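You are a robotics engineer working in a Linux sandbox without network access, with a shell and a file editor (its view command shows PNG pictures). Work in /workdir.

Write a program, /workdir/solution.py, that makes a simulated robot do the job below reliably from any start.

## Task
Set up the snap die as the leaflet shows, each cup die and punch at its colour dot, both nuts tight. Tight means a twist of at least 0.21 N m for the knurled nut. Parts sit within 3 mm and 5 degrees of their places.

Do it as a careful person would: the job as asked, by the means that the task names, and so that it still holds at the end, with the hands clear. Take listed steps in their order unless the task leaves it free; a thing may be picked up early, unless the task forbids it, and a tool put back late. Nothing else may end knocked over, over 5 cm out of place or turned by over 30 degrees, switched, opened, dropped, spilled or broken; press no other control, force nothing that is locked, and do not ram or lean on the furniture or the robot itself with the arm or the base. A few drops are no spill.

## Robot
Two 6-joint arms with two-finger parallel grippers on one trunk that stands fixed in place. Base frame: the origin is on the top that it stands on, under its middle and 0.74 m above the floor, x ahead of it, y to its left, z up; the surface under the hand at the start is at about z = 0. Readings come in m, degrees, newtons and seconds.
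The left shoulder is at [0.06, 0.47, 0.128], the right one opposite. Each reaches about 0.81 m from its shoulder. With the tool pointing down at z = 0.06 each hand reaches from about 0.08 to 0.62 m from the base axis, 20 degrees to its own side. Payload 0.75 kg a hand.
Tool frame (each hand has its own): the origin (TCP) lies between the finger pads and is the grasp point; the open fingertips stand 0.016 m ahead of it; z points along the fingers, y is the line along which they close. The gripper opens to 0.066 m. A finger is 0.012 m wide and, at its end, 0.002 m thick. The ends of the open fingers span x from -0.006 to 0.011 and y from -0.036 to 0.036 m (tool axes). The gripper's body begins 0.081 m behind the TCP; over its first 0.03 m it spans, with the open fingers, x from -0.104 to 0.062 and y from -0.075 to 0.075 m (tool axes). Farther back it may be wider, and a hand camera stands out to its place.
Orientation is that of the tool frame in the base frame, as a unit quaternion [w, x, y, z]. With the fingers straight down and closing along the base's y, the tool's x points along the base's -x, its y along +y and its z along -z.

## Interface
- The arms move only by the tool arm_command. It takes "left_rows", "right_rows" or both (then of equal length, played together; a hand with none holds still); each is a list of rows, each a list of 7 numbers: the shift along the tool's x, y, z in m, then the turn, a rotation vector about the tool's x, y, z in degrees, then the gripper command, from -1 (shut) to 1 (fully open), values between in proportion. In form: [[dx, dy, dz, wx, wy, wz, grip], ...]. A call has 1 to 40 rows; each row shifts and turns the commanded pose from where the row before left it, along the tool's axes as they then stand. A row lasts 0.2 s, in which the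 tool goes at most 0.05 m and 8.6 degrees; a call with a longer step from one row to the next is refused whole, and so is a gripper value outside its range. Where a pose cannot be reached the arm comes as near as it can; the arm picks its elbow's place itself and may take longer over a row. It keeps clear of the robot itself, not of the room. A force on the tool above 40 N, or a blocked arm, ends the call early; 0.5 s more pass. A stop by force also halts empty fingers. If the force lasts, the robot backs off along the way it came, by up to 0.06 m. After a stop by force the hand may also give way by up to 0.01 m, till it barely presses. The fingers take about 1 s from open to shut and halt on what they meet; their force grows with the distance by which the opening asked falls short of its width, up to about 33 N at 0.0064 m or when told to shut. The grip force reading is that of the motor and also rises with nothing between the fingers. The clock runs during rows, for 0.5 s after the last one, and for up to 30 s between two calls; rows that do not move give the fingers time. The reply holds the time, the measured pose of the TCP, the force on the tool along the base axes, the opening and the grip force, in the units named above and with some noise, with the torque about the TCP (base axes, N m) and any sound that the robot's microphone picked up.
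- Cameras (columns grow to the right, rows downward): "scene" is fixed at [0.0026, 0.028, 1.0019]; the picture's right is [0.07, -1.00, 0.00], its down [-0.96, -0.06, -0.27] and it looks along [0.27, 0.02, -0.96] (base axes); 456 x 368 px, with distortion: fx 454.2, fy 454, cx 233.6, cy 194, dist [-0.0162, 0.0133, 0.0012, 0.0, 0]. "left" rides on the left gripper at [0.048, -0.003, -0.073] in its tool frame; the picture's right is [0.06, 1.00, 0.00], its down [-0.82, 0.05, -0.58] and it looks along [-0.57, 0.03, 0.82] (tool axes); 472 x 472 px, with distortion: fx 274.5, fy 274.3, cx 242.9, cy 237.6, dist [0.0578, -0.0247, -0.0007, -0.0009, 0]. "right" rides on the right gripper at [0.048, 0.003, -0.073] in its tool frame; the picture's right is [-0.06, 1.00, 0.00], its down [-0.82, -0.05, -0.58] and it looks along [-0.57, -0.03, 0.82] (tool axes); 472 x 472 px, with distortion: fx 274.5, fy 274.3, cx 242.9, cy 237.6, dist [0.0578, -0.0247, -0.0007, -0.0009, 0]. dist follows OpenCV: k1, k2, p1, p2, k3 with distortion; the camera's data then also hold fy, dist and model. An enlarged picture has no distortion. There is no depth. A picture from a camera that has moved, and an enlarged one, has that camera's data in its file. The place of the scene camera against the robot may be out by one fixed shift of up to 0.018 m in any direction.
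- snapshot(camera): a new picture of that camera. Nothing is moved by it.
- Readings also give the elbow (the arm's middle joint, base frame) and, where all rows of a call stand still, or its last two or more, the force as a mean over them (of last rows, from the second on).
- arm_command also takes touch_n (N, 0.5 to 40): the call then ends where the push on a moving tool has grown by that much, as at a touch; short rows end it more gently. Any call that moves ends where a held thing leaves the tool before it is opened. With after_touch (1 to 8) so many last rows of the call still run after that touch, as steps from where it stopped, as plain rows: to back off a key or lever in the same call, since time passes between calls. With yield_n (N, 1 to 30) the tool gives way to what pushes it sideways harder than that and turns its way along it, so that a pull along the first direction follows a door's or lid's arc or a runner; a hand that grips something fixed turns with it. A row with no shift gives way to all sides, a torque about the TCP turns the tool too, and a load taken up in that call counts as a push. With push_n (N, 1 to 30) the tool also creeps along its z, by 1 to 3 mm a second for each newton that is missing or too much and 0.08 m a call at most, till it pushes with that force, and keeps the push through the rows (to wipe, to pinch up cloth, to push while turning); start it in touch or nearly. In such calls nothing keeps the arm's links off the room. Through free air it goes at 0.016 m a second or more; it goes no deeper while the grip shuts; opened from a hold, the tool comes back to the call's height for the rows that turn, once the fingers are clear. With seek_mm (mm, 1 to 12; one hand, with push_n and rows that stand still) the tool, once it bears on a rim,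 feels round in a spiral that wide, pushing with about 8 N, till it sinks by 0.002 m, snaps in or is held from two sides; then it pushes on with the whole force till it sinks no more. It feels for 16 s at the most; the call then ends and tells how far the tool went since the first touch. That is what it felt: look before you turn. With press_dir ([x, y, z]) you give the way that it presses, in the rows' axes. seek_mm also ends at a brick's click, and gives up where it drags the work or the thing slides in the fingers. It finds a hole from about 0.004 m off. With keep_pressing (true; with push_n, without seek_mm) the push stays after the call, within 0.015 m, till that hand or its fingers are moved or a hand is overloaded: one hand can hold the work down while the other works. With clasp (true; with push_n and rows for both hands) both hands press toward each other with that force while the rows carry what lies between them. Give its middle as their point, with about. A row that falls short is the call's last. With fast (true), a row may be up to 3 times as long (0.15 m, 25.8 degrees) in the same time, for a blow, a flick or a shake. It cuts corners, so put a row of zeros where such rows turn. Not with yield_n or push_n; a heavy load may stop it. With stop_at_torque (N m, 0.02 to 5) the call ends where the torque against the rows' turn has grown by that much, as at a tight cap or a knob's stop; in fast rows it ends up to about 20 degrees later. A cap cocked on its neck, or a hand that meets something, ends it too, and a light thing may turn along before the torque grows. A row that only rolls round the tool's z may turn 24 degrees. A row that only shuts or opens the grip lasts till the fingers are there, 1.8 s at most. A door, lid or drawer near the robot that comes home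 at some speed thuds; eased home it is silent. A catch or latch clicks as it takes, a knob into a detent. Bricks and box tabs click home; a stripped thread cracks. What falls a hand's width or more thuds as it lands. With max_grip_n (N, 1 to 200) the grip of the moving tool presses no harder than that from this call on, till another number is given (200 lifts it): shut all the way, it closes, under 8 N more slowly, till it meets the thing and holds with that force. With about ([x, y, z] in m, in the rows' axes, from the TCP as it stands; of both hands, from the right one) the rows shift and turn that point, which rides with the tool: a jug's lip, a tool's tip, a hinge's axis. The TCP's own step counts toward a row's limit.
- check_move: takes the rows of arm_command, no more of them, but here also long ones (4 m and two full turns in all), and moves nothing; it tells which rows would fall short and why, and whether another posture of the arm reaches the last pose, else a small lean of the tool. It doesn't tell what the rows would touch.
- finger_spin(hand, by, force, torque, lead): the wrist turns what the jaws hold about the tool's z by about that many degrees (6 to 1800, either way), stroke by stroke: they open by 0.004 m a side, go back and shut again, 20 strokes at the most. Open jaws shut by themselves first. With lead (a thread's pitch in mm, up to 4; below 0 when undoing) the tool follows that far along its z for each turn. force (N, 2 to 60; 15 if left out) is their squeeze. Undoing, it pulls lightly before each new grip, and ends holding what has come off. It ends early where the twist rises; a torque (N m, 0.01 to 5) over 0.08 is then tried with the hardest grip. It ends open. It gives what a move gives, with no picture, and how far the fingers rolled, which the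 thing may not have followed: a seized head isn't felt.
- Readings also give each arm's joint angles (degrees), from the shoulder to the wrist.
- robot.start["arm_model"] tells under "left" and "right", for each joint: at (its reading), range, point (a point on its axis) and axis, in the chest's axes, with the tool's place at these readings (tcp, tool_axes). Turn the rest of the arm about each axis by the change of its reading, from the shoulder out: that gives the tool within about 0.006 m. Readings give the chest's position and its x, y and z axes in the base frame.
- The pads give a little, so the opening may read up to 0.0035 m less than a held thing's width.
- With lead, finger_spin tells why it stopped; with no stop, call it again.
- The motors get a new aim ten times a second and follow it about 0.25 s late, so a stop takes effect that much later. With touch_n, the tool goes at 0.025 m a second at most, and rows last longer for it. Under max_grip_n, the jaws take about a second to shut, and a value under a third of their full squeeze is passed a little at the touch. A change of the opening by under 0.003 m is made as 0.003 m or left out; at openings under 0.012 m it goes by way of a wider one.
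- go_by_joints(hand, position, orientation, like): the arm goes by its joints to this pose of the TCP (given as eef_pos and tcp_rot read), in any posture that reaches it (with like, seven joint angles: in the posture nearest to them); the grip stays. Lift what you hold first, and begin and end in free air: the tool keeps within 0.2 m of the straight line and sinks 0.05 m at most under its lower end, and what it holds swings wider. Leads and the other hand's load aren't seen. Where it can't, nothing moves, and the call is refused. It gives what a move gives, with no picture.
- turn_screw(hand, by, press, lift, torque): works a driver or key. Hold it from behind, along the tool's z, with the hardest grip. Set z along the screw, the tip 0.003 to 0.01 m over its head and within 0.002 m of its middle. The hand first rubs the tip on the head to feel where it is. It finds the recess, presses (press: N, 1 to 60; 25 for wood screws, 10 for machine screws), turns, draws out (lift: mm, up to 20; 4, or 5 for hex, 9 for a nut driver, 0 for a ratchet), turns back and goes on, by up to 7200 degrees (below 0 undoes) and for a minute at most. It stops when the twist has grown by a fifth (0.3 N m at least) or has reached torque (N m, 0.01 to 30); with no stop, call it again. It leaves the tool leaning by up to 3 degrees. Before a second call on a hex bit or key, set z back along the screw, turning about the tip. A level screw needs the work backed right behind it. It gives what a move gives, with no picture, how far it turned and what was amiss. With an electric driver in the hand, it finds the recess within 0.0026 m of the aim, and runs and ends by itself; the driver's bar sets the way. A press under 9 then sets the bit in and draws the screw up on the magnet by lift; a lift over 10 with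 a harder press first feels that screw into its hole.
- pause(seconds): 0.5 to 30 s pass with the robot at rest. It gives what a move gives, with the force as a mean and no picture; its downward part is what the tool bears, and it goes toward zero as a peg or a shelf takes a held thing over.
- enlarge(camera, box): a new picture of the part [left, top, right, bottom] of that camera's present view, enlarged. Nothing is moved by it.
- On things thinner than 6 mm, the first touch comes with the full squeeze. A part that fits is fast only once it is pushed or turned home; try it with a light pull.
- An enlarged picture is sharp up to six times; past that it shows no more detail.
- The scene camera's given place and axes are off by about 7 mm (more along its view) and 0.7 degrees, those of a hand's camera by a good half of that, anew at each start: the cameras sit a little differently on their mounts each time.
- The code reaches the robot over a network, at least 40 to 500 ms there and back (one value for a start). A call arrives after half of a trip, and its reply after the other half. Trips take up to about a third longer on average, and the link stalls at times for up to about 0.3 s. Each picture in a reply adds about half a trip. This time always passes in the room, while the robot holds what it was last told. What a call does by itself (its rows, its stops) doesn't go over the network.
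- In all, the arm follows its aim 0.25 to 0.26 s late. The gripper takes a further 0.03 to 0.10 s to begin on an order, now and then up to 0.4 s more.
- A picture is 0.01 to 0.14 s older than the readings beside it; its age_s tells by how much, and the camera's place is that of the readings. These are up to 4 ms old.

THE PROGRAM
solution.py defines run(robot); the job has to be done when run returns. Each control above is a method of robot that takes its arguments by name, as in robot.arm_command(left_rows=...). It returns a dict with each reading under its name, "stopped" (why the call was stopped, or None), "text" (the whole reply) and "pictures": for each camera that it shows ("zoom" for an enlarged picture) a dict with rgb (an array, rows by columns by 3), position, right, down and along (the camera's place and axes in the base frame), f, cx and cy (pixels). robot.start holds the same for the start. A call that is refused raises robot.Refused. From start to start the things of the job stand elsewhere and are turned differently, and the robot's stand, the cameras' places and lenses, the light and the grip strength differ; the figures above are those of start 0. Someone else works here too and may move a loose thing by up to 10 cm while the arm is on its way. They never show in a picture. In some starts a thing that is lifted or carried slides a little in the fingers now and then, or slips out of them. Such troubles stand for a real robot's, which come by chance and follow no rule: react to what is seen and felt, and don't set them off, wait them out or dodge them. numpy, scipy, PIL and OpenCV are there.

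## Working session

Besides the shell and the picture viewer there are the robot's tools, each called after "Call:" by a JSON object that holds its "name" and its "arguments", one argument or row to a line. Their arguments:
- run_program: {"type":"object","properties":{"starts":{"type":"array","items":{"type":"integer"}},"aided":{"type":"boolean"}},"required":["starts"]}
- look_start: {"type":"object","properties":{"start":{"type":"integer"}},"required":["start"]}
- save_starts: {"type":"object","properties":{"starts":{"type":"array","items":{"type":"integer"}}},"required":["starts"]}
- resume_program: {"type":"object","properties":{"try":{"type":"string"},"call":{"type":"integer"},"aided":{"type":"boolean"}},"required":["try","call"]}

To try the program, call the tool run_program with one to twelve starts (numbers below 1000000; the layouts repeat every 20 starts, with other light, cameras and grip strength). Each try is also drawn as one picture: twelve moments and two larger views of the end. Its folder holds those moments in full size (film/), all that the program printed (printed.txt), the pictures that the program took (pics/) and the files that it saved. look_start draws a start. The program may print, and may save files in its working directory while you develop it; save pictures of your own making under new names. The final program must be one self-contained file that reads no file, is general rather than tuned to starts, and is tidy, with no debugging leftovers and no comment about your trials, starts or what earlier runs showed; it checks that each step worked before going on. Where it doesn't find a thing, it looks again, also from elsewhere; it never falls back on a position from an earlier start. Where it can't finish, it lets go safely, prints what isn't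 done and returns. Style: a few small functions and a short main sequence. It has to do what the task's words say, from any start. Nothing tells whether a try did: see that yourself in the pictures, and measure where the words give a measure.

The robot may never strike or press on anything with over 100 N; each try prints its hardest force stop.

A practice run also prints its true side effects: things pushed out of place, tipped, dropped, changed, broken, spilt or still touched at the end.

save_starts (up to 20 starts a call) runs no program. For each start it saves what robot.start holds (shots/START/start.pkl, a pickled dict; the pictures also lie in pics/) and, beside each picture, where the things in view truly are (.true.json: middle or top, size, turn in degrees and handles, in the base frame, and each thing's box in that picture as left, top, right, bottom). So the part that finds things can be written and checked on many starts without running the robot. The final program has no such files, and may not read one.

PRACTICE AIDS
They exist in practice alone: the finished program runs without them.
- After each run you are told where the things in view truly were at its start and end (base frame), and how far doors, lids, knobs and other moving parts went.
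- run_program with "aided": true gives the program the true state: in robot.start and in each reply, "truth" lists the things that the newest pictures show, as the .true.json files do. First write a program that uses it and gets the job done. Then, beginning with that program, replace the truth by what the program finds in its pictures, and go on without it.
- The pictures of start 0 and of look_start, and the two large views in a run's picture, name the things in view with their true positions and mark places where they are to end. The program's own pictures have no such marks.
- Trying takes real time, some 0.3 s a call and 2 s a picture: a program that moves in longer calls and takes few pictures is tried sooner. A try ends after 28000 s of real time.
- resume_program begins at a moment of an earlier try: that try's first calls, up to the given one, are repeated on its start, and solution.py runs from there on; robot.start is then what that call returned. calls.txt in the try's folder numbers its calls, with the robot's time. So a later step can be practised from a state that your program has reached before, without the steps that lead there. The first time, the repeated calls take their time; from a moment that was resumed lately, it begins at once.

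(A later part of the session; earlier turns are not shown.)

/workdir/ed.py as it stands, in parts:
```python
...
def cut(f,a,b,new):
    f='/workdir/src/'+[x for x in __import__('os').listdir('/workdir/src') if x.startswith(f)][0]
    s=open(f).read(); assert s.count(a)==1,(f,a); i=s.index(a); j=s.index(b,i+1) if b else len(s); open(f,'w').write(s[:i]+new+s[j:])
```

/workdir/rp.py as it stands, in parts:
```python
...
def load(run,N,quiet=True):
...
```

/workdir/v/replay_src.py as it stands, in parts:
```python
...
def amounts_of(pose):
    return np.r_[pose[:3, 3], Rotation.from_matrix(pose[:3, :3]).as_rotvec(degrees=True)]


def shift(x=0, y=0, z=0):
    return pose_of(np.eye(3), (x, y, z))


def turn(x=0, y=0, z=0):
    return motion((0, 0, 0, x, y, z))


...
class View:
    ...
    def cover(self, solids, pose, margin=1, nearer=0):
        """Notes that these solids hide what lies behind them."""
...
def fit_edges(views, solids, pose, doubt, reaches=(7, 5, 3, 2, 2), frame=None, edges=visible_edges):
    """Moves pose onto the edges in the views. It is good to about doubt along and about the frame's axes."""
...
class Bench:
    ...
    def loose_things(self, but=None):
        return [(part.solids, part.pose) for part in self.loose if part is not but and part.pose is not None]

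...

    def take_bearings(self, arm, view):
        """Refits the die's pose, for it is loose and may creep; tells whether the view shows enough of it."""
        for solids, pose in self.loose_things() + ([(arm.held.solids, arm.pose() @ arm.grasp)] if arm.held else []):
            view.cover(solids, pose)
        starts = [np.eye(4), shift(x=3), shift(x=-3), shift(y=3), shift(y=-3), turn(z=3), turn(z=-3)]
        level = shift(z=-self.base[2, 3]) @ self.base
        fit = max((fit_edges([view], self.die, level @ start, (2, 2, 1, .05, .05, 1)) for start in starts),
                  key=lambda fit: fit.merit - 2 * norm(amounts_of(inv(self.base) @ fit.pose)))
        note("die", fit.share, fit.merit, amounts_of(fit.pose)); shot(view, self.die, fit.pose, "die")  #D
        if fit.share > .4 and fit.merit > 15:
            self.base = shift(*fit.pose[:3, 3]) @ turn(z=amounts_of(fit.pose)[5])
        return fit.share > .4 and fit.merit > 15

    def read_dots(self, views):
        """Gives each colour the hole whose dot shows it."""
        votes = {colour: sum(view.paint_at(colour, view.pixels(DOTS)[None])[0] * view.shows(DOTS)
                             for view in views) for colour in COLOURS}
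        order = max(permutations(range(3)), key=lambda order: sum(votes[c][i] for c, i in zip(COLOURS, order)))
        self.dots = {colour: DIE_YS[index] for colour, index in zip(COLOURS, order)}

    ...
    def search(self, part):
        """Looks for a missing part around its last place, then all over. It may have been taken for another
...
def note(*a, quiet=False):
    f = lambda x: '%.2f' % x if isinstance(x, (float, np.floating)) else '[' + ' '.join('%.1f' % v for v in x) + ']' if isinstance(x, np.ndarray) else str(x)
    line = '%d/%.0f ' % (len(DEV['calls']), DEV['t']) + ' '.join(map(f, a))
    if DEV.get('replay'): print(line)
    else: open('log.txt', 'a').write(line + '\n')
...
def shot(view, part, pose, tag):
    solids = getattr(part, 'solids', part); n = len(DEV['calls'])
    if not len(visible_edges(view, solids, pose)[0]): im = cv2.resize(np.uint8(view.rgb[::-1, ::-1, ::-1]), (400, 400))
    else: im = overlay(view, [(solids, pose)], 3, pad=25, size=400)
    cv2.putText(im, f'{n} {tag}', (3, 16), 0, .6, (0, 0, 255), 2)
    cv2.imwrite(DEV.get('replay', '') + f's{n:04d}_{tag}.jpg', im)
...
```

```bash
cd /workdir && cat src/e_arm.py
```

```text
# ---------------------------------------------------------------- the arm

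FULL_OPENING, CRUISING_HEIGHT, FINGERTIPS = 66, 126, np.array([3.3, 0, 16])
ARM_FROM_TRUNK, HAND_FROM_TRUNK = 110, 42

# Friction keeps each joint behind its command by its play; the shoulder's play and sag grow with the reach.
PLAY, SHOULDER_PLAY, SHOULDER_SAG = np.array([.13, .45, .45, .15, .28, .15]), .0017, -.003
LEAST_REVERSAL = np.array([.03, .08, .06, .08, .08, .1])
# For exact work each joint backs off by this much and creeps in again, always from the same side.
BACK_OFF = np.array([.35, .8, .6, -.5, -.7, .6])
# A joint that comes to rest off its goal has its command trimmed. What exceeds this is an error of the aim.
LARGEST_TRIM = np.array([.3, 1, .5, .4, .5, .5])


class Trouble(Exception):
    """A step has not worked out."""


def hand_points(opening):
    """Points on the fingers and the hand's body in the tool frame, and the room that each should keep."""
    points = []
    for z in (16, 10, 3, -5, -15, -27, -40, -55, -70):
        back = min(16 - z, 68)
        xs = np.linspace(min(-3, -1.5 - .34 * back), max(9, 8.1 + .22 * back), 3 if z > -20 else 5)
        points += product(xs, np.outer((1, -1), opening / 2 + np.array([.05 * back, 2.4 + .4 * back])).ravel(), [z])
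    points += product(np.linspace(-25, 25, 6), np.linspace(-76, 76, 16), [-81])
    points += product((-25, 0, 25), np.linspace(-76, 76, 13), [-108])
    points += product((42, 53, 64), (-12, 0, 12), (-74, -96))
    points += product((-104, -82, -60), (-25, 0, 25), (-105, -150))
    points += product((-40, 40), (-40, 0, 40), (-140, -180, -220))
    points = np.array(points)
    return points, np.clip((10 - points[:, 2]) * .08, 0, 7)


OPEN_HAND = hand_points(FULL_OPENING)[0]


def camera_pose(picture):
    axes = np.array([picture[name] for name in ("right", "down", "along")]).T
    return pose_of(Rotation.from_matrix(axes).as_matrix(), 1000 * np.array(picture["position"]))


class Arm:
    """One arm with its hand and camera. Poses given to it and by it are true ones, in the world frame;
    its readings and its aim, the pose last commanded, are in the base frame."""

    def __init__(self, robot, side):
        self.robot, self.side, self.sign = robot, side, 1 if side == "left" else -1
        self.shoulder = 1000 * np.add(robot.start["arm_model"][side]["point"][1], robot.start["chest position"])
        self.calibration = Calibration(self.shoulder)
        self.take_in(robot.start)
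        self.ways, self.trim = np.zeros(6), np.zeros(6)
        self.aim = self.reading_at(self.angles + self.lead(self.angles) / 2)
        self.mount, self.white = inv(self.reading) @ camera_pose(robot.start["pictures"][side]), 1
        self.jaws, self.held, self.grasp, self.first_grasp = FULL_OPENING, None, None, None

    def take_in(self, reply):
        axes = Rotation.from_quat(np.roll(reply[f"{self.side}_tcp_rot"], -1)).as_matrix()
        self.reading = pose_of(axes, 1000 * np.array(reply[f"{self.side}_eef_pos"]))
        self.angles = joints_for(self.shoulder, self.reading)
        self.opening, self.twist = 1000 * reply[f"{self.side}_grip_width"], reply[f"{self.side}_ft_torque"][2]
        self.reply = reply  #D

    def pose(self):
        return self.calibration.true_pose(self.reading)

    def angles_for(self, pose):
        return joints_for(self.shoulder, self.calibration.reading_for(pose))

    def reading_at(self, angles):
        return links_for(self.shoulder, angles)[-1]

    def strain(self, pose):
        """How awkward the pose is for this arm: 0 when easy, infinite when out of reach."""
        reading = self.calibration.rough_reading(pose)
        angles, wrist = joints_for(self.shoulder, reading), apply(reading, (0, 0, -HAND))
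        from_trunk = min(norm(np.linspace(self.shoulder[:2], wrist[:2], 16), axis=1).min() - ARM_FROM_TRUNK,
                         norm(apply(reading, OPEN_HAND)[:, :2], axis=1).min() - HAND_FROM_TRUNK)
        spare = np.r_[np.minimum(angles - JOINT_LOW, JOINT_HIGH - angles), from_trunk]
        return np.inf if spare.min() < 0 else (ramp(spare, np.array([20, 12, 35, 50, 12, 30, 30]), 0) ** 2).sum()

    def send(self, steps, **options):
        """Plays the steps and keeps track of the aim; tells whether they ran to their end."""
        grip = 2 * self.jaws / FULL_OPENING - 1
        for some in (steps[first:first + 40] for first in range(0, len(steps), 40)):
            rows = [[*map(float, np.r_[step[:3] / 1000, step[3:], grip])] for step in some]
            try:
                reply = self.robot.arm_command(**{f"{self.side}_rows": rows}, **options)
            except self.robot.Refused as refusal:
                raise Trouble(f"a move was refused ({refusal})") from refusal
            self.take_in(reply)
            *starts, self.aim = accumulate(map(motion, some), np.matmul, initial=self.aim)
            if reply["stopped"] or "out of reach" in reply["text"]:
                touch = re.search(r"row (\d+).*row's line", str(reply["stopped"]))
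                row = min(int(touch[1]), len(some)) - 1 if touch else None
                self.aim = self.reading if row is None else nearest_on(starts[row], some[row], self.reading)
                self.ways = np.zeros(6)
                return False
        return True

    def lead(self, angles):
        """How far each joint's command has to run ahead of it."""
        shoulder = np.eye(6)[1] * norm((self.reading_at(angles)[:3, 3] - self.shoulder)[:2])
        return self.trim + SHOULDER_SAG * shoulder + self.ways * (PLAY + SHOULDER_PLAY * shoulder)

    def follow(self, *legs, **options):
        """Follows the legs, each a list of joint angles. Where a joint reverses, its command leaps the play."""
        last, furthest, commands = self.angles, self.angles, []
        for leg in legs:
            for index, angles in enumerate(leg):
                ways = np.where(abs(angles - furthest) > LEAST_REVERSAL, np.sign(angles - furthest), self.ways)
                furthest = np.where((angles - furthest) * ways > 0, angles, furthest)
                leap, self.ways = index == 0 and (ways != self.ways).any(), ways
                commands += [place + self.lead(place) for place in [last] * int(leap) + [angles]]
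                last = angles
        aims = [self.aim]
        for command in commands:
            aims += between(aims[-1], self.reading_at(command), 48, 8.3)
        return self.send([amounts_of(inv(a) @ b) for a, b in zip(aims, aims[1:])], **options)

    def leg(self, start, end, stride=25):
        """The joint angles along the straight line between two sets of them."""
        return [joints_for(self.shoulder, reading)
                for reading in between(self.reading_at(start), self.reading_at(end), stride, 7)]

    def line(self, goal, stride=25, **options):
        return self.follow(self.leg(self.angles, self.angles_for(goal), stride), **options)

    def sink(self, depth, force, stride=5):
        """Goes straight down till it touches. The shoulder never backs up, for its friction would feel like a touch."""
        leg = np.array(self.leg(self.angles, self.angles_for(shift(z=-depth) @ self.pose()), stride))
        leg[:, 1] = np.maximum.accumulate(np.maximum(leg[:, 1], self.angles[1] + 1.1 * LEAST_REVERSAL[1]))
        self.follow(leg, touch_n=force)

    def approach(self, goal, *legs, learning=.5):
        """Goes along the legs and creeps up to the goal, in free air; learns from where the joints come to rest."""
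        end = self.angles_for(goal)
        creep = np.linspace(end - BACK_OFF, end, 7)
        if not self.follow(*legs, self.leg(legs[-1][-1] if legs else self.angles, creep[0]), creep[1:]):
            self.check_grip()
            raise Trouble("the arm was stopped on its way")
        trim = self.trim + learning * (end - self.angles) / max(1, abs(end - self.angles).max() / 2)
        self.trim = np.clip(trim, -LARGEST_TRIM, LARGEST_TRIM)
        self.aim = self.reading_at(end + self.trim) @ inv(self.reading_at(end + trim)) @ self.aim

    def reach(self, goal, point=(0, 0, 0), within=.8, in_height=3):
        """Brings the tool, and above all this point of it, to the goal."""
        for learning in (.6, .5, .4, .3):
            error = gap(self.pose() @ shift(*point), goal @ shift(*point))
            note("  reach", error, self.trim, quiet=True)  #D
            if norm(error * (1, 1, within / in_height, .5, .5, .7)) < within:
                break
            self.approach(goal, learning=learning)

    def relax(self):
        """Puts each joint's command in the middle of its play, so that the arm presses on nothing and stays put."""
        self.ways = np.zeros(6)
        self.follow([self.angles])

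    def lowest(self, pose):
        points = np.vstack([OPEN_HAND, apply(self.grasp, self.held.points)]) if self.held else OPEN_HAND
        return apply(pose, points)[:, 2].min()

    def raised(self, pose):
        """The pose moved straight up toward the cruising height, as far as the arm reaches."""
        for rise in np.arange(CRUISING_HEIGHT - self.lowest(pose), 0, -8):
            if self.strain(shift(z=rise) @ pose) < np.inf:
                return shift(z=rise) @ pose
        return pose

    def travel(self, goal, jaws=None):
        """Rises, sets the jaws, goes over everything by the joints and comes down to the goal."""
        if jaws not in (None, self.jaws):
            if self.lowest(self.pose()) < CRUISING_HEIGHT - 10:
                self.line(self.raised(self.pose()), 35)
            self.jaws = jaws
        first, last = (self.angles_for(self.raised(pose)) for pose in (self.pose(), goal))
        over = np.linspace(first, last, 30)
        for angles in over:
            reading = self.reading_at(angles)
            missing = max(0, CRUISING_HEIGHT - self.lowest(self.calibration.true_pose(reading)))
            angles[1] -= np.degrees(missing / norm((reading[:3, 3] - self.shoulder)[:2]))
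        poses = [self.reading_at(angles) for angles in over]
        legs = [amounts_of(inv(a) @ b) for a, b in zip(poses, poses[1:])]
        marks = np.cumsum([0] + [max(norm(leg[:3]) / (30 if self.held else 40), norm(leg[3:]) / 7.5, 1e-6) for leg in legs])
        stops = np.linspace(0, marks[-1], int(marks[-1]) + 2)[1:]
        self.approach(goal, self.leg(self.angles, over[0], 30),
                      np.array([np.interp(stops, marks, column) for column in over.T]).T, learning=.8)

    def roll(self, angle, stride=23.9, **options):
        """Turns the wrist's last joint alone."""
        count, self.ways[5] = int(abs(angle) / stride) + 1, np.sign(angle)
        return self.send([np.r_[np.zeros(5), angle / count]] * count, **options)

    def set_jaws(self, opening):
        self.jaws = opening
        self.send([np.zeros(6)])

    def fits_jaws(self, part):
        return part.width - 5 < self.opening < part.width + 6

    def check_grip(self):
        if self.held and not self.fits_jaws(self.held):
            raise Trouble("it slipped out of the fingers")

    def picture(self):
        picture = self.robot.snapshot(camera=self.side)["pictures"][self.side]
        return dict(picture, reading=self.reading, opening=self.opening)

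    def view_of(self, picture):
        tool = self.calibration.true_pose(picture["reading"])
        view = View(picture, tool @ self.mount, self.white)
        view.mask_fingers(tool, picture["opening"])
        return view
```

```bash
cd /workdir && cat src/a_shapes.py | sed -n '1,260p'
```

```text
"""Sets up the snap die: cup dies, edge guide, springs, punch plate, punches and nuts.

Lengths are in mm and angles in degrees. The world frame lies on the table under the middle of
the bolster, x away from the robot, y to its left. A pose is a 4 x 4 matrix.
"""
import copy
import re
from collections import namedtuple
from contextlib import contextmanager, suppress
from itertools import accumulate, combinations, islice, permutations, product

import cv2
import numpy as np
from numpy.linalg import inv, norm
from scipy.fft import irfft2, next_fast_len, rfft2
from scipy.optimize import least_squares, linprog
from scipy.spatial.transform import Rotation


# ---------------------------------------------------------------- poses

def pose_of(axes, place):
    pose = np.eye(4)
    pose[:3, :3], pose[:3, 3] = axes, place
    return pose


def motion(amounts):
    """The pose for a shift and a rotation vector, six numbers in all."""
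    return pose_of(cv2.Rodrigues(np.radians(np.array(amounts[3:], float)))[0], amounts[:3])


def amounts_of(pose):
    return np.r_[pose[:3, 3], Rotation.from_matrix(pose[:3, :3]).as_rotvec(degrees=True)]


def shift(x=0, y=0, z=0):
    return pose_of(np.eye(3), (x, y, z))


def turn(x=0, y=0, z=0):
    return motion((0, 0, 0, x, y, z))


def apply(pose, points):
    return np.asarray(points, float) @ pose[:3, :3].T + pose[:3, 3]


def gap(pose, goal):
    """The shift and the turn, along the world's axes, that bring pose to goal."""
    return amounts_of(pose_of(goal[:3, :3] @ pose[:3, :3].T, goal[:3, 3] - pose[:3, 3]))


def moved(pose, amounts):
    return pose_of(motion(amounts)[:3, :3] @ pose[:3, :3], pose[:3, 3] + amounts[:3])


def between(start, end, stride, angle=8):
    """Poses on the straight way from start to end, at most stride and angle apart, without the start."""
    step = amounts_of(inv(start) @ end)
    count = int(max(norm(step[:3]) / stride, norm(step[3:]) / angle)) + 1
    return [start @ motion(step * (index + 1) / count) for index in range(count)]


def nearest_on(start, step, pose):
    """The pose on the line of this step from start that is as far along as pose is."""
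    share = apply(inv(start), pose[:3, 3]) @ step[:3] / (step[:3] @ step[:3] + 1e-6)
    return start @ motion(np.r_[share * step[:3], np.clip(share, 0, 1) * step[3:]])


def ramp(values, zero, one):
    return np.clip((values - zero) / (one - zero), 0, 1)


def slant(pose):
    """The angle between the pose's z and the vertical."""
    return np.degrees(np.arccos(np.clip(pose[2, 2], -1, 1)))


def hand_pose(place, heading, lean=0):
    """Fingers down, the camera looking along heading, the tips leaning that way by lean."""
    return shift(*place) @ turn(z=heading) @ turn(y=180 - lean)


# ---------------------------------------------------------------- shapes

class Solid:
    """An upright cylinder (one radius) or box (two half widths). A flat one is a hole or a mark."""

    def __init__(self, paint, size, bottom, top=None, x=0, y=0):
        top = bottom if top is None else top
        self.paint, self.round, self.flat = paint, np.isscalar(size), top == bottom
        self.middle = np.array([x, y, (bottom + top) / 2])
        self.half = np.r_[np.ones(2) * size, max((top - bottom) / 2, .05)]

    def outline(self, eye):
        """Points on the edges that could show from eye, and the edges' directions."""
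        wide, long, high = self.half
        lines, pieces = [], []
        if self.round:
            angle = np.linspace(0, 2 * np.pi, int(8 + 2.4 * wide), endpoint=False)
            ring = np.c_[np.cos(angle), np.sin(angle), 0 * angle]
            pieces = [(wide * ring + (0, 0, z), np.cross(ring, (0, 0, 1)))
                      for z in ([0] if self.flat else [high, -high])]
            x, y, _ = eye - self.middle
            spread = np.arccos(min(1, wide / max(np.hypot(x, y), 1e-6)))
            if spread > 0 and high > 1:
                lines = [(np.array([wide * np.cos(a), wide * np.sin(a), 0]), 2)
                         for a in np.arctan2(y, x) + np.array([spread, -spread])]
        else:
            lines = [(np.roll((0, a, b), axis) * self.half, axis)
                     for axis, a, b in product(range(3), (1, -1), (1, -1))]
        for middle, axis in lines:
            count = int(max(2, min(self.half[axis] * .7, 10 + self.half[axis] * .2)))
            along = np.tile(np.eye(3)[axis], (count, 1))
            steps = (np.arange(count)[:, None] + .5) / count * 2 - 1
            pieces.append((middle + along * steps * self.half[axis], along))
        return self.middle + np.vstack([p for p, _ in pieces]), np.vstack([d for _, d in pieces])

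    def entry(self, eye, rays, margin=0):
        """How many ray lengths from eye each ray enters the solid; infinite where it misses."""
        start, half, rays = eye - self.middle, self.half + margin, np.ascontiguousarray(rays.T)
        with np.errstate(divide="ignore", invalid="ignore"):
            one, two = (-half - start)[:, None] / rays, (half - start)[:, None] / rays
            near, far = np.minimum(one, two), np.maximum(one, two)
            if self.round:
                a, b = rays[0] ** 2 + rays[1] ** 2, start[:2] @ rays[:2]
                root = np.sqrt(b * b - a * (start[:2] @ start[:2] - half[0] ** 2))
                near[0], far[0] = (-b - root) / a, (-b + root) / a
            near, far = near.max(0), far.min(0)
            return np.where((near < far) & (near > 0), near, np.inf)

    def distance(self, points):
        offset = np.abs(points - self.middle)
        if self.round:
            offset[..., 0], offset[..., 1] = np.hypot(offset[..., 0], offset[..., 1]), 0
        offset -= self.half
        return norm(np.maximum(offset, 0), axis=-1) + np.minimum(offset.max(-1), 0)

    def corners(self):
        return self.middle + self.half * np.array(list(product((1, -1), repeat=3)))

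    def shifted(self, place):
        x, y, z = self.middle + place
        high = 0 if self.flat else self.half[2]
        return Solid(self.paint, self.half[0] if self.round else self.half[:2], z - high, z + high, x, y)


def holes(radius, heights, places, x=0):
    return [Solid("dark", radius, z, x=x, y=y) for z in heights for y in places]


BOARD_TOP, BOLSTER_TOP, PLATE_TOP, POST_TOP = 9, 31, 92, 106
DIE_X, DOT_X, PIN_X = -8, -29, 28
DIE_YS, POST_YS, PIN_YS = (34, 0, -34), (85, -85), (38, -38)
DOTS = np.array([(DOT_X, y, BOLSTER_TOP) for y in DIE_YS], float)

BOLSTER = ([Solid("grey", (40, 105), BOARD_TOP, BOLSTER_TOP)]
           + holes(6.3, [BOLSTER_TOP], DIE_YS, DIE_X)
           + [Solid("dot", 5, BOLSTER_TOP, x=DOT_X, y=y) for y in DIE_YS]
           + [Solid("steel", 3, BOLSTER_TOP, 42, PIN_X, y) for y in PIN_YS]
           + [Solid("steel", 6, BOLSTER_TOP, PLATE_TOP, DIE_X, y) for y in POST_YS]
           + [Solid("steel", 4, PLATE_TOP, POST_TOP - .5, DIE_X, y) for y in POST_YS])


BOARD = Solid("wood", (160, 390), 0, BOARD_TOP, x=30)
HOLDERS = ([Solid("wood", (15, 71), BOARD_TOP, 23, -30, 225), Solid("wood", (15, 75), BOARD_TOP, 49, 70, -260)]
           + [Solid("wood", (25, 4), BOARD_TOP, 17, 120, y) for y in (60, -60)]
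           + [Solid("wood", 5, BOARD_TOP, 19, 70, y) for y in (220, 300)])
SUPPORTS = [BOARD, BOLSTER[0], Solid("steel", (18, 102), 76, PLATE_TOP, DIE_X),
            Solid("wood", (15, 71), BOARD_TOP, 12, -30, 225), *HOLDERS[:4]]
SURROUNDINGS = [([Solid("leaflet", (100, 285), 0, 300, x=100)], shift(197) @ turn(y=28)),
                ([Solid("basket", (170, 130), 0, 100, 45, -538)], np.eye(4))]


def solids_of(kind, colour):
    """A part standing on the origin, a bar lying along y. The first solid is the one to grip."""
    return {
        "cup die": [Solid(colour, 9.8, 10.8, 23.3), Solid("steel", 6, .8, 10.8),
                    Solid("lid", 9.8, 23.4), Solid("lid", 9.1, 25)],
        "punch": [Solid(colour, 10.7, 39.9, 50), Solid("steel", 5.9, 2.3, 39.9), Solid("lid", 4.1, 50.1)],
        "spring": [Solid(colour, 10.1, .4, 44.6)] + holes(6.8, (.3, 44.7), [0]),
        "nut": [Solid(colour, 14.3, 5, 14), Solid(colour, 8, 0, 5)] + holes(4.1, (0, 14), [0]),
        "edge guide": [Solid(colour, (7, 52), 0, 14)] + holes(3.65, (0, 14), PIN_YS),
        "punch plate": [Solid("steel", (18, 102), 0, 16)] + holes(6.5, (0, 16), DIE_YS + POST_YS),
    }[kind]


def floor_under(points, solids=(BOARD,)):
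    """The height of the table, or of the highest of the solids, under each point."""
    return np.max([(solid.middle[2] + solid.half[2]) * (solid.distance(points * (1, 1, 0) + (0, 0, solid.middle[2])) < 0)
                   for solid in solids], 0)


def distances(things, points):
    """How far each point is from the nearest of the things, each a list of solids with its pose."""
    middle = points.reshape(-1, 3).mean(0)
    reach = norm(points - middle, axis=-1).max() + 40
    nearest = np.full(points.shape[:-1], 99.)
    for solids, pose in things:
        back = inv(pose)
        near = [solid for solid in solids if not solid.flat and solid.distance(apply(back, middle)) < reach]
        local = apply(back, points) if near else None
        for solid in near:
            np.minimum(nearest, solid.distance(local), out=nearest)
    return nearest


class Part:
    """A loose part of the kit; its pose is None while it isn't known."""

    # The height of the grip on it; that of its foot as it meets the seat, is safely on it, is lowered to and sits.
    # A part that is lowered to below its seat is pushed home before it is let go.
    LEVELS = {"cup die": (16.5, BOLSTER_TOP, 25.5, 10, 20), "edge guide": (7.5, 43, 37, 23, BOLSTER_TOP),
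              "spring": (25, POST_TOP, 70, 31, BOLSTER_TOP), "punch plate": (8, POST_TOP, 82, 70, 76),
              "punch": (42, PLATE_TOP, 72, 57, 53), "nut": (7.5, POST_TOP, 101.5, 96, PLATE_TOP)}

    def __init__(self, kind, colour):
        self.kind, self.colour, self.pose, self.last_place = kind, colour, None, None
        self.source, self.bad_holds, self.doubts = None, [], 0
        self.name = f"{colour} {kind}" if kind in ("cup die", "punch") else kind
        self.grip_level, self.entry_level, self.caught_level, self.release_level, self.seat_level = self.LEVELS[kind]
        self.solids = solids_of(kind, colour)
        self.body = self.solids[0]
        self.width = 2 * self.body.half[0]
        self.points = np.vstack([solid.outline(solid.middle)[0][::2] for solid in self.solids if solid.paint != "dark"])
        self.points[self.points[:, 2] < 2.5, 2] = 0

    def middle(self, pose=None):
        return apply(self.pose if pose is None else pose, self.body.middle)

    def bottom(self, pose):
        return apply(pose, self.points)[:, 2].min()

    def attitudes(self):
        """The ways in which the part can come to rest; for a bar, the level ones."""
        if not self.body.round:
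            return [turn(z=yaw) for yaw in range(0, 180, 6)]
        lying = {"cup die": [90], "punch": [83], "spring": [90], "nut": [38, 90]}[self.kind]
        standing = [0] if self.kind == "spring" else [0, 180]
        return ([turn(y=tilt) for tilt in standing]
                + [turn(z=yaw) @ turn(y=tilt) for tilt in lying for yaw in range(0, 360, 20)])

    def lookalikes(self, pose):
        """The pose and what is easily taken for it: a lying part end for end, a nut or the guide rolled over."""
        middle = self.middle(pose)
        if self.body.round and 30 < slant(pose) < 150:
            return [pose, shift(*middle) @ turn(z=180) @ shift(*-middle) @ pose]
        return [pose] + [self.tilted(pose, y=roll) for roll in {"nut": [180], "edge guide": [90]}.get(self.kind, [])]

    def tilted(self, pose, x=0, y=0):
        return pose @ shift(*self.body.middle) @ turn(x, y) @ shift(*-self.body.middle)
```

```bash
cd /workdir && cat src/b_view.py src/c_model.py
```

```text
# ---------------------------------------------------------------- pictures

def finger_edges(opening):
    """For each finger, the corners of its outline as the hand's camera sees it (tool frame)."""
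    corners = np.array([[24, 32.6, -60], [8.1, 2.4, 16], [8.1, 0, 16], [-1.5, 0, 16], [-27.3, 6.6, -60]])
    return [(corners + (0, opening / 2, 0)) * (1, side, 1) for side in (1, -1)]


class View:
    """A hand camera's picture, freed of distortion, with the camera's pose in the world."""

    HUES = {"red": (2, 17, .42), "yellow": (46, 16, .57), "green": (112, 46, .28), "blue": (222, 25, .28)}

    def __init__(self, picture, camera, white=1):
        self.camera, self.white, self.paints = camera, np.float32(white), {}
        self.focus = np.array([picture["f"], picture["fy"]])
        self.centre = np.array([picture["cx"], picture["cy"]])
        self.size = np.array(picture["rgb"].shape[1::-1])
        lens = np.vstack([np.c_[np.diag(self.focus), self.centre], (0, 0, 1)])
        source, _ = cv2.initUndistortRectifyMap(lens, np.array(picture["dist"], float), None, lens,
                                                tuple(self.size), cv2.CV_32FC2)
        rgb = cv2.remap(np.float32(picture["rgb"]), source, None, cv2.INTER_CUBIC, None, cv2.BORDER_REPLICATE)
        self.rgb = cv2.GaussianBlur(np.clip(rgb, 0, 255), (0, 0), .8)
        self.free_depth = np.float32(((source > 2) & (source < self.size - 3)).all(2)) * 2000

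    def tones(self, pixels):
        return np.log(sample(self.rgb, pixels) + 25)

    def paint(self, colour):
        """How much each pixel has that colour, from 0 to 255."""
        if colour not in self.paints:
            hue, saturation, value = cv2.split(cv2.cvtColor(self.rgb / self.white, cv2.COLOR_RGB2HSV))
            if colour == "lid":
                share = ramp(saturation + .06 * ramp(abs(hue - 105), 45, 30), .2, .1)
            elif colour == "dark":
                share = ramp(value / (cv2.morphologyEx(value, cv2.MORPH_CLOSE, np.ones((41, 41))) + 1), .75, .55)
            else:
                middle, spread, least = self.HUES[colour]
                least -= .14 * ramp(hue, 47, 52) if colour == "yellow" else 0
                least -= .14 * ramp(abs((hue + 180) % 360 - 180), 14, 9)
                share = (ramp(abs((hue - middle + 180) % 360 - 180), spread + 3, spread - 3)
                         * ramp(saturation, least - .06, least + .06) * ramp(value, 10, 25))
            self.paints[colour] = np.uint8(255 * share)
        return self.paints[colour]

    def paint_at(self, colour, pixels):
        return sample(self.paint(colour), pixels) / np.float32(255)

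    def depths(self, points):
        return (points - self.camera[:3, 3]) @ self.camera[:3, 2]

    def pixels(self, points):
        seen = apply(inv(self.camera), points)
        return self.centre + self.focus * seen[..., :2] / np.maximum(seen[..., 2:], 1e-3)

    def rays(self, pixels):
        flat = (np.asarray(pixels, float) - self.centre) / self.focus
        return np.concatenate([flat, np.ones(flat.shape[:-1] + (1,))], -1) @ self.camera[:3, :3].T

    def point_at(self, pixel, height):
        """Where the ray through the pixel passes this height."""
        ray, eye = self.rays(pixel), self.camera[:3, 3]
        return eye + ray * (height - eye[2]) / min(ray[2], -1e-3)

    def cast(self, solids, pose, pixels, margin=0):
        """The depth at which each solid shows at each of the pixels."""
        eye, rays = apply(inv(pose), self.camera[:3, 3]), self.rays(pixels.reshape(-1, 2)) @ pose[:3, :3]
        return np.array([solid.entry(eye, rays, margin) for solid in solids]).reshape(-1, *pixels.shape[:2])

    def mask_fingers(self, tool, opening):
        fingers = np.zeros(self.free_depth.shape, np.uint8)
        for corners, x in zip(finger_edges(opening), (2000, -2000)):
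            outline = np.vstack([self.pixels(apply(tool, corners)), (x, 2000)])
            cv2.fillPoly(fingers, [np.int32(outline.round())], 1)
        self.free_depth[cv2.dilate(fingers, np.ones((7, 7), np.uint8)) > 0] = 0

    def cover(self, solids, pose, margin=1, nearer=0):
        """Notes that these solids hide what lies behind them."""
        for solid in solids:
            corners = self.pixels(apply(pose, solid.corners()))
            low, high = (np.int32(np.clip(end, 0, self.size)) for end in (corners.min(0) - 9, corners.max(0) + 9))
            if (high > low).all() and not solid.flat:
                window = self.free_depth[low[1]:high[1], low[0]:high[0]]
                np.minimum(window, self.cast([solid], pose, pixel_grid(low, high, 1), margin)[0] - nearer, out=window)

    def shows(self, points):
        """Which points are in the picture and behind neither a finger nor a known thing."""
        depths = self.depths(points)
        return (depths > 10) & (depths - 4 < sample(self.free_depth, self.pixels(points)[None], cv2.INTER_NEAREST)[0])

    def nearest_edges(self, pixels, normals, reach):
        """The offset along each normal to the strongest edge nearby, and that edge's strength."""
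        steps = np.arange(-reach - 1, reach + 1.1, .5)
        lines = pixels[:, None] + steps[:, None] * normals[:, None]
        along = (normals[:, ::-1] * (1, -1))[:, None]
        profile = sum(self.tones(lines + k * along) for k in (-1, 0, 1)) / 3
        slope = norm(profile[:, 2:] - profile[:, :-2], axis=2)
        before, here, after, steps = slope[:, :-2], slope[:, 1:-1], slope[:, 2:], steps[2:-2]
        peaks = np.where((here >= before) & (here >= after), here, 0)
        best = np.arange(len(pixels)), (peaks * np.exp(-(steps / reach) ** 2)).argmax(1)
        bend = np.minimum(before[best] - 2 * here[best] + after[best], -1e-9)
        return steps[best[1]] + np.clip(.25 * (before[best] - after[best]) / bend, -.5, .5), peaks[best]


def sample(image, pixels, method=cv2.INTER_LINEAR):
    return cv2.remap(image, np.float32(np.clip(pixels, -99, 9999)), None, method)


def pixel_grid(low, high, step):
    return np.dstack(np.meshgrid(np.arange(low[0], high[0], step), np.arange(low[1], high[1], step)))


def visible_edges(view, solids, pose):
    eye = apply(inv(pose), view.camera[:3, 3])
    outlines = [solid.outline(eye) for solid in solids
                if not solid.flat or abs(eye[2] - solid.middle[2]) > .25 * norm(eye - solid.middle)]
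    points, directions = map(np.vstack, zip(*outlines))
    clear = view.shows(apply(pose, points))
    for solid in solids:
        if not solid.flat:
            clear &= solid.entry(eye, points - eye, -.2) > 1
        elif solid.paint == "lid":
            clear &= solid.entry(eye, points - eye) > .995
    return points[clear], directions[clear]


def edge_equations(view, points, directions, pose, reach):
    """For each edge point: how its pixel moves as pose does, how far off it is, how strong the edge is."""
    places = apply(pose, points)
    pixels = view.pixels(places)
    tangents = view.pixels(places + .01 * directions @ pose[:3, :3].T) - pixels
    normals = tangents[:, ::-1] * (1, -1) / (norm(tangents, axis=1, keepdims=True) + 1e-12)
    slope = np.c_[normals * view.focus, -(normals * (pixels - view.centre)).sum(1)] / view.depths(places)[:, None]
    slope = slope @ view.camera[:3, :3].T @ pose[:3, :3]
    return np.c_[slope, np.radians(np.cross(points, slope))], *view.nearest_edges(pixels, normals, reach)


Fit = namedtuple("Fit", "pose information share merit")


def fit_edges(views, solids, pose, doubt, reaches=(7, 5, 3, 2, 2), frame=None, edges=visible_edges):
    """Moves pose onto the edges in the views. It is good to about doubt along and about the frame's axes."""
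    first, into = pose, np.eye(4) if frame is None else inv(frame) @ pose
    scaled = np.kron(np.eye(2), into[:3, :3])
    scaled[:3, 3:] = np.radians(np.cross(into[:3, 3], into[:3, :3].T).T)
    scaled /= np.array(doubt)[:, None]
    prior = scaled.T @ scaled
    for reach in reaches:
        found = [(view, *edges(view, solids, pose)) for view in views]
        found = [edge_equations(*entry, pose, reach) for entry in found if len(entry[1])]
        if not found:
            return Fit(first, np.zeros((6, 6)), 0, 0)
        slopes, offsets, strengths = map(np.concatenate, zip(*found))
        trust, strayed, step = np.clip(strengths / .06 - .25, 0, 1), amounts_of(inv(first) @ pose), np.zeros(6)
        for width in np.array([1, .5, .3, .25, .25]) * reach:
            weights = trust / (1 + ((offsets - slopes @ step) / width) ** 2) / max(1, width) ** 2
            information = slopes.T @ (slopes * weights[:, None])
            step = np.linalg.solve(information + prior, slopes.T @ (weights * offsets) - prior @ strayed)
        pose = pose @ motion(step)
    met = trust * np.exp(-(offsets - slopes @ step) ** 2)
    return Fit(pose, information, met.mean(), (met - .3).sum())


def spot_maps(tones):
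    """How much each millimetre of a top view looks like a dark hole and like a colour dot."""
    soft = cv2.GaussianBlur(tones, (0, 0), 1)
    middle = cv2.GaussianBlur(tones, (0, 0), 1.8)
    steps = np.array([middle - np.roll(soft, (round(9 * np.cos(a)), round(9 * np.sin(a))), (0, 1))
                      for a in np.arange(8) * np.pi / 4])
    spots = [np.clip((steps @ np.float32(mix)).min(0), 0, .5)
             for mix in ((-.33, -.33, -.33), (1, -1, 0), (-1, 1, 0), (0, 1, -1))]
    return [cv2.dilate(cv2.GaussianBlur(spot, (0, 0), 1.5), np.ones((3, 3)))
            for spot in (spots[0], np.max(spots[1:], 0))]


def search_bolster(view):
    """Looks over a wide patch for the three holes and dots, then fits the bolster's edges."""
    grid = np.stack(np.meshgrid(np.arange(-130, 131), np.arange(-200, 201), [BOLSTER_TOP], indexing="ij"), -1)
    pixels = view.pixels(grid[:, :, 0])
    hole, dot = spot_maps(view.tones(pixels))
    marks = np.array([(x, y, BOLSTER_TOP) for x in (DIE_X, DOT_X) for y in DIE_YS], float)
    trials = []
    for yaw, deep, wide in product(range(-12, 13, 3), (.9, 1, 1.1), (.88, .94, 1, 1.06, 1.12)):
        cells = np.int32(apply(turn(z=yaw), marks * (deep, wide, 1))[:, :2].round())
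        score = sum(np.roll(spots, -cell, (0, 1)) for spots, cell in zip([hole] * 3 + [dot] * 3, cells))
        trials.append((score.max(), (cells + np.unravel_index(score.argmax(), score.shape)) % score.shape))
    cells = max(trials, key=lambda trial: trial[0])[1]
    rough, seen = shift(*(grid[(*cells[1], 0)] - marks[1])), pixels[tuple(cells.T)]
    step = least_squares(lambda x: np.r_[(view.pixels(apply(rough @ motion(x), marks)) - seen).ravel(),
                                         x / np.repeat((20, 3.5), 3)], np.zeros(6), loss="soft_l1").x
    tilts = [shift(z=BOLSTER_TOP) @ turn(x, y) @ shift(z=-BOLSTER_TOP)
             for x, y in ((0, 0), (3, 0), (-3, 0), (0, 3), (0, -3))]
    return max((fit_edges([view], BOLSTER, rough @ motion(step) @ tilt, np.repeat((30, 8), 3), (8, 5, 3, 2, 2, 2))
                for tilt in tilts), key=lambda fit: fit.merit)


def fit_fingers(pictures, mount, opening):
    """The camera's true pose in the tool frame, from the dark fingers that stay put in all its pictures."""
    view = View(dict(pictures[0], rgb=np.max([picture["rgb"] for picture in pictures], 0)), mount)
    points, directions, inward = [], [], []
    for corners in finger_edges(opening):
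        for a, b, part, count in ((1, 0, .36, 16), (2, 3, 1, 8), (3, 4, .47, 16)):
            line = corners[b] - corners[a]
            points.append(corners[a] + np.outer((np.arange(count) + .5) / count * part, line))
            directions.append(np.tile(line / norm(line), (count, 1)))
            across = (view.pixels(corners[a] + .2 * line) - view.pixels(corners[a]))[::-1] * (1, -1)
            across *= np.sign(across @ (view.pixels(corners.mean(0)) - view.pixels(corners[a]))) / norm(across)
            inward.append(np.tile(across, (count, 1)))
    points, directions, inward = map(np.vstack, (points, directions, inward))
    offsets = np.array(list(product(np.arange(-14, 14.1), repeat=3)))
    light = np.log(view.rgb + 25).mean(2)
    contrast = np.concatenate([
        np.clip(sample(light, pixels - 3 * inward) - sample(light, pixels + 3 * inward), -.3, .5).mean(1)
        for pixels in (view.pixels(points + some[:, None]) for some in np.array_split(offsets, 29))])
    fit = fit_edges([view], None, shift(*offsets[contrast.argmax()]), np.repeat((5, .1), 3), (4, 3, 2, 2),
                    edges=lambda *_: (points, directions))
    return inv(fit.pose) @ mount if fit.share > .5 else mount


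# ---------------------------------------------------------------- the arm's geometry

UPPER_ARM, UPPER_ARM_BEND, FOREARM, HAND = 305.94, 11.31, 300, 200
JOINT_LOW, JOINT_HIGH = np.array([(-150, -60, 36, -110, 15, -162), (150, 66, 165, 110, 121, 162)])


def joints_for(shoulder, reading):
    """The six joint angles for a tool pose in the base frame, elbow up; stretched out if it is too far."""
    x, y, z = wrist = reading[:3, 3] - HAND * reading[:3, 2] - shoulder
    cosine = np.clip((wrist @ wrist - UPPER_ARM ** 2 - FOREARM ** 2) / (2 * UPPER_ARM * FOREARM), -1, 1)
    elbow, waist = np.arccos(cosine), np.arctan2(y, x)
    upper = np.arctan2(np.hypot(x, y), z) - np.arctan2(FOREARM * np.sin(elbow), UPPER_ARM + FOREARM * cosine)
    hand = (turn(y=-np.degrees(upper + elbow)) @ turn(z=-np.degrees(waist)) @ reading)[:3, :3]
    angles = waist, upper, elbow, np.arctan2(hand[1, 2], hand[0, 2]), np.arccos(hand[2, 2]), \
        np.arctan2(hand[2, 1], -hand[2, 0])
    return np.degrees(angles) + (0, -UPPER_ARM_BEND, UPPER_ARM_BEND, 0, 0, 0)


def links_for(shoulder, angles):
    """The frame of each joint and, last, that of the tool."""
    frames, frame = [], shift(*shoulder)
    links = (0, 0, 0), (60, 0, 300), (0, 0, 200), (0, 0, 100), (0, 0, 100), (0, 0, 100)
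    for angle, axis, link in zip(angles, "zyyzyz", links):
        frames.append(frame)
        frame = frame @ turn(**{axis: angle}) @ shift(*link)
    return np.array(frames + [frame])


class Calibration:
    """Turns the arm's readings into true world poses. It learns from views of the bolster how far the
    joints are offset, how they sag, how the hand sits on the wrist and where the robot stands."""

    DOUBT = np.r_[1.5, 1.5, 1.5, 3, 1.5, 1.5,  .3, .3, 1.5, 1.5,  .5, .5, .5, .4, .4, .4,  15, 100, 3, .3, .3, 1]
    BOLSTER_AHEAD = 315

    def __init__(self, shoulder):
        self.shoulder, self.errors, self.sightings = shoulder, np.zeros(len(self.DOUBT)), []

    def true_pose(self, reading, errors=None, chain=None):
        errors = self.errors if errors is None else errors
        places, axes, torques = chain or self.chain(reading)
        pose = shift(-self.BOLSTER_AHEAD) @ motion(errors[16:])
        for place, axis, angle in zip(places, axes, errors[:6] + torques * np.r_[0, errors[6:10], 0]):
            rotation = cv2.Rodrigues(axis * np.radians(angle))[0]
            pose = pose @ pose_of(rotation, place - rotation @ place)
        return pose @ reading @ motion(errors[10:16])

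    def chain(self, reading):
        """Each joint's place, axis and the torque of the arm's weight on it."""
        frames = links_for(self.shoulder, joints_for(self.shoulder, reading))
        places, axes = frames[:6, :3, 3], frames[range(6), :3, (2, 1, 1, 2, 1, 2)]
        middles = (places + np.vstack([places[1:], places[5:]])) / 2
        weights = np.array([0, .8, .6, .4, .3, .7])[:, None] * .0098
        moments = np.array([(weights * (middles - places[j]))[j:].sum(0) for j in range(6)])
        return places, axes, moments[:, 0] * axes[:, 1] - moments[:, 1] * axes[:, 0]

    def rough_reading(self, pose):
        return shift(self.BOLSTER_AHEAD - self.errors[16], -self.errors[17]) @ pose

    def reading_for(self, pose):
        reading = self.rough_reading(pose)
        for _ in range(3):
            reading = reading @ inv(self.true_pose(reading)) @ pose
        return reading

    def learn(self, reading, pose, information):
        """Takes in one more sighting: at this reading the tool was seen to stand at pose."""
        spread = inv(information + np.eye(6) * 1e-4) + np.diag(np.repeat((.5, .15), 3) ** 2)
        self.sightings.append((reading, self.chain(reading), inv(pose), np.linalg.cholesky(inv(spread)).T))

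        def misfit(scaled):
            return np.concatenate([scaled] + [
                weight @ amounts_of(self.true_pose(read, scaled * self.DOUBT, chain) @ back)
                for read, chain, back, weight in self.sightings])

        self.errors = self.DOUBT * least_squares(misfit, self.errors / self.DOUBT, loss="soft_l1", f_scale=2,
                                                 max_nfev=8).x
```

```bash
cd /workdir && cat ed.py; grep -h ' stroke ' runs/03[79]_*/log.txt | python3 -c "
import sys,re,numpy as np
R=[]
for l in sys.stdin:
    m=re.search(r'stroke (\S+) (\w+) \[(.*?)\] (\S+)',l); g=np.array(m[3].split(),float); R.append((m[2]=='True',np.hypot(*g[:2]),float(m[4])))
R=np.array(R)
for f in (1,0):
    r=R[R[:,0]==f]; print(f,len(r),np.percentile(r[:,1],[50,90,99,100]),np.percentile(r[:,2],[0,1,50]))
"; grep -h ' die ' runs/03[79]_*/log.txt | awk '{print $4}' | sort -g | head -12 | tr '\n' ' '; cat mkres.py
```

```text
def sub(f,a,b):
    f='/workdir/src/'+[x for x in __import__('os').listdir('/workdir/src') if x.startswith(f)][0]
    s=open(f).read(); assert s.count(a)==1,(f,s.count(a),a); open(f,'w').write(s.replace(a,b))
def cut(f,a,b,new):
    f='/workdir/src/'+[x for x in __import__('os').listdir('/workdir/src') if x.startswith(f)][0]
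    s=open(f).read(); assert s.count(a)==1,(f,a); i=s.index(a); j=s.index(b,i+1) if b else len(s); open(f,'w').write(s[:i]+new+s[j:])
1 268 [0.63638398 1.39673515 2.21558277 2.64764046] [26.4 26.6 27. ]
0 39 [ 1.1         5.11592928  9.50942005 10.05683847] [23.6   24.056 26.9  ]
cup cup cup cup cup cup cup cup cup cup cup cup # mkres.py src run N : saves the program's state after N calls in state.txt
import rp,sys,glob,pickle,base64,zlib
def source(extra=''):
    G={}
    s=''.join(open(f).read() for f in sorted(glob.glob('/workdir/%s/*.py'%sys.argv[1])))+open('/workdir/dev.py').read()+'''
_stages=stages
def stages(b): DEV['plan']=_stages(b); return DEV['plan']
'''
    exec(compile(s,'x','exec'),G); return G
rp.source=source
G=rp.load('runs/'+sys.argv[2],int(sys.argv[3])); G['as_module'](G); b=G['bench']
for a in b.arms: a.robot=None; a.reply=None
open('state_%s_%s.txt'%(sys.argv[2],sys.argv[3]),'w').write("DEV['state']='%s'"%base64.b64encode(zlib.compress(pickle.dumps((b,G['DEV']['plan'],G['DEV']['B'])))).decode())
print(len(G['DEV']['calls']),[p.name for p in b.loose])
```

```bash
cd /workdir && grep -hE '^[0-9/]+ die ' runs/03[79]_*/log.txt | awk '{print $4, $3}' | sort -g | head -12 | tr '\n' ';'; echo; grep -hE '^[0-9/]+ die ' runs/03[79]_*/log.txt | wc -l; grep -E -A7 ' stroke \S+ False' runs/03[79]_*/log.txt | grep -v reach | grep -E 'stroke|!!|grip' | awk '{sub(/runs\//,""); print}' | cut -c1-150 | grep -B0 -A2 -E 'stroke \S+ False \[-?([4-9]|1[0-9])\.|stroke \S+ False \[\S+ -?([4-9]|1[0-9])\.' | head -40; cat rp.py
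```

```text
-34.59 0.25;-33.25 0.25;-28.05 0.26;-27.46 0.26;-24.00 0.27;-22.33 0.26;-20.30 0.27;-17.57 0.27;-17.00 0.28;-15.31 0.28;-6.45 0.29;-4.49 0.29;
950
037_start204/log.txt:362/830 stroke 167.24 False [1.7 -5.7 0.1] 26.70 -0.43 nut y-143 z99
037_start204/log.txt-370/845   grip [-0.1 -0.2 -1.7] 27.60 27.80 0.08 nut y-141 z99
037_start204/log.txt:448/993 stroke 184.13 False [0.7 0.0 1.4] 26.90 -0.35 nut y-127 z99
--
037_start205/log.txt:481/1184 stroke 163.40 False [4.1 2.8 -0.4] 26.90 -0.20 nut y155 z99
037_start205/log.txt-489/1199   grip [1.2 0.2 0.5] 27.90 20.60 -0.01 nut y156 z99
037_start210/log.txt:374/996 stroke 123.23 False [0.1 -0.2 1.7] 26.90 -0.43 nut y-110 z99
--
037_start214/log.txt:352/852 stroke 191.41 False [-3.2 -8.0 -1.1] 24.80 -0.40 nut y39 z99
037_start214/log.txt-360/866   grip [-0.6 1.1 1.4] 27.90 24.10 -0.01 nut y40 z99
037_start214/log.txt:439/1014 stroke 220.17 False [9.5 -3.3 -0.0] 23.60 -0.28 nut y-157 z99
037_start214/log.txt-447/1028   grip [-0.5 -0.9 -0.2] 27.90 23.80 -0.05 nut y-157 z99
037_start216/log.txt:382/854 stroke 103.87 False [-0.1 -0.4 -0.2] 26.90 -0.14 nut y55 z99
--
037_start219/log.txt:413/1041 stroke 146.38 False [3.4 4.6 0.6] 26.60 -0.50 nut y169 z99
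037_start219/log.txt-421/1057   grip [-0.8 -1.6 0.1] 27.70 33.20 0.06 nut y170 z99
039_start1009/log.txt:375/880 stroke 145.38 False [0.4 -0.9 -3.2] 26.90 -0.49 nut y-98 z99
# import rp; rp.load(run, ncalls) -> replays and exposes everything in rp.G
import sys,glob,pickle,os,cv2
def source(extra=''):
    G={}
    s=''.join(open(f).read() for f in sorted(glob.glob('/workdir/src/*.py')))+open('/workdir/dev.py').read()+extra
    open('/workdir/v/replay_src.py','w').write(s); exec(compile(s,'/workdir/v/replay_src.py','exec'),G); return G
class End(BaseException): pass
RUN=['']
def image(x): return cv2.imread(RUN[0]+'/'+x) if isinstance(x,str) else cv2.imdecode(x,1)
def decode(r): return dict(r,pictures={c:dict(p,rgb=image(p['rgb'])) for c,p in r['pictures'].items()})
def load(run,N,quiet=True):
    RUN[0]=run; G=source(); G['DEV'].update(getattr(sys,'DEVX',{})); st,calls=pickle.load(open(run+'/calls.pkl','rb'))
    os.system('rm -rf /workdir/v/r; mkdir -p /workdir/v/r'); G['DEV']['replay']='/workdir/v/r/'
    G['NOTES']=[]
    if quiet: G['note']=lambda *a,**k:G['NOTES'].append(a)
    class R:
        Refused=type('Refused',(Exception,),{}); start=st; i=0
        def __getattr__(s,name):
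            def call(**k):
                if s.i>=min(N,len(calls)): raise End()
                n,_,r=calls[s.i]
                if n!=name: print('diverged at',s.i,n,name); raise End()
                s.i+=1; return decode(r)
            return call
    try: G['run'](R())
    except End: pass
    G['calls']=calls; G['bench']=G['DEV']['bench']; return G
```

```bash
cd /workdir && cp -r src src_040 && python - <<'E'
from ed import *
cut('g','    def take_bearings(self, arm, view):','    def read_dots','''    def take_bearings(self, arm, view):
        """Refits the die's pose, for it is loose and may creep. If it is plainly elsewhere, the search goes wider."""
        for solids, pose in self.loose_things() + ([(arm.held.solids, arm.pose() @ arm.grasp)] if arm.held else []):
            view.cover(solids, pose)
        near = [np.eye(4), shift(x=3), shift(x=-3), shift(y=3), shift(y=-3), turn(z=3), turn(z=-3)]
        far = [shift(x, y) @ turn(z=yaw) for x, y, yaw in product(range(-28, 29, 7), range(-28, 29, 7), (-7, 0, 7))]
        level = shift(z=-self.base[2, 3]) @ self.base
        for starts in (near, far):
            fit = max((fit_edges([view], self.die, level @ start, (2, 2, 1, .05, .05, 1)) for start in starts),
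                      key=lambda fit: fit.merit - 2 * norm(amounts_of(inv(self.base) @ fit.pose)))
            note("die", fit.share, fit.merit, amounts_of(fit.pose)); shot(view, self.die, fit.pose, "die")  #D
            if fit.merit > -40:
                break
        if fit.share > .4 and fit.merit > 15:
            self.base = shift(*fit.pose[:3, 3]) @ turn(z=amounts_of(fit.pose)[5])

''')
E
grep -n 'take_bearings' src/*.py | cut -c1-140
cat > t60.py <<'E'
import sys,rp,time
G={'DEV':{}}; exec(open('state_039_start1015_468.txt').read(),G); sys.DEVX=G['DEV']
t=time.time(); G=rp.load('runs/040_start1015',181)
import numpy as np
for n in G['NOTES']:
    if n[0] in('die','seated','!! bolster'): print(*[np.round(x,2) if not isinstance(x,str) else x for x in n])
print(time.time()-t)
E
python t60.py | tail -14
```

```text
src/g_bench.py:115:    def take_bearings(self, arm, view):
src/g_bench.py:171:            self.take_bearings(arm, copy.deepcopy(views[-1]))
src/h_job.py:115:        bench.take_bearings(arm, arm.view_of(arm.picture()))
src/h_job.py:120:        bench.take_bearings(arm, view)
src/h_job.py:198:        bench.take_bearings(arm, copy.deepcopy(view))
src/h_job.py:260:    bench.take_bearings(arm, arm.view_of(arm.picture()))
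!! bolster [ 11. -18.   1.]
die 0.14 -71.74 [-3.  -0.4 -1.1  0.  -0.  -0.2]
die 0.21 -35.48 [ -7.3 -14.6  -0.    0.   -0.   -7.3]
seated 0.1 0.19 [-0.1  0.1 -1.8 -0.  -0.  -0. ] E(-9.6 10.9 -7.4) t0:9
die 0.16 -48.72 [-0.5 -0.3 -2.  -0.   0.   1.5]
die 0.28 -7.76 [12.6 -9.4  2.5  0.  -0.   1.9]
seated 0.16 0.3 [ 0.1 -0.  -0.3  0.   0.1 -0. ] E(-9.6 10.9 -7.4) t0:9
die 0.18 -47.39 [-0.9  0.5 -1.1  0.  -0.   0.1]
die 0.18 -47.39 [-0.9  0.5 -1.1  0.  -0.   0.1]
seated 0.19 0.09 [ 0.1  0.3  2.4 -0.2  0.   0. ] E(-9.6 10.9 -7.4) t0:9
die 0.16 -75.82 [-2.9 -0.   0.5  0.   0.   0.8]
die 0.25 -29.68 [ 15.8 -13.4   0.5  -0.    0.    3.4]
seated 0.12 0.17 [ 0.1 -0.1  3.9  0.   0.  -0. ] E(-9.6 10.9 -7.4) t0:9
57.266586780548096
```

```bash
cd /workdir && ls runs/040_start1015/own | tr '\n' ' ' | cut -c1-900; python - <<'E'
import cv2,numpy as np,glob
fs=[f for f in sorted(glob.glob('runs/040_start1015/own/*.png')) if f.split('/')[-1][:4] in ('0094','0096','0174','0176','0178','0180')]
im=[cv2.imread(f)[::-1,::-1,::-1] for f in fs]
cv2.imwrite('v/a.png',np.vstack([np.hstack(im[:3]),np.hstack(im[3:6])]))
E
```

```text
0002_right.png 0005_left.png 0008_right.png 0010_right.png 0072_right.png 0075_right.png 0077_right.png 0085_right.png 0087_right.png 0089_right.png 0091_right.png 0094_left.png 0096_left.png 0174_left.png 0176_left.png 0178_left.png 0180_left.png 0182_left.png 0184_left.png 0192_left.png 0194_left.png 0196_left.png 0199_left.png 0201_left.png 0203_left.png 0205_left.png 0208_left.png 0211_right.png 0213_right.png 0215_right.png 0218_left.png 0220_left.png 0222_left.png 0224_left.png 0226_left.png 0228_left.png 0230_left.png 0232_left.png 0235_right.png 0237_right.png 0239_right.png 0241_right.png 0243_right.png 0245_right.png 0247_right.png 0249_right.png 
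```

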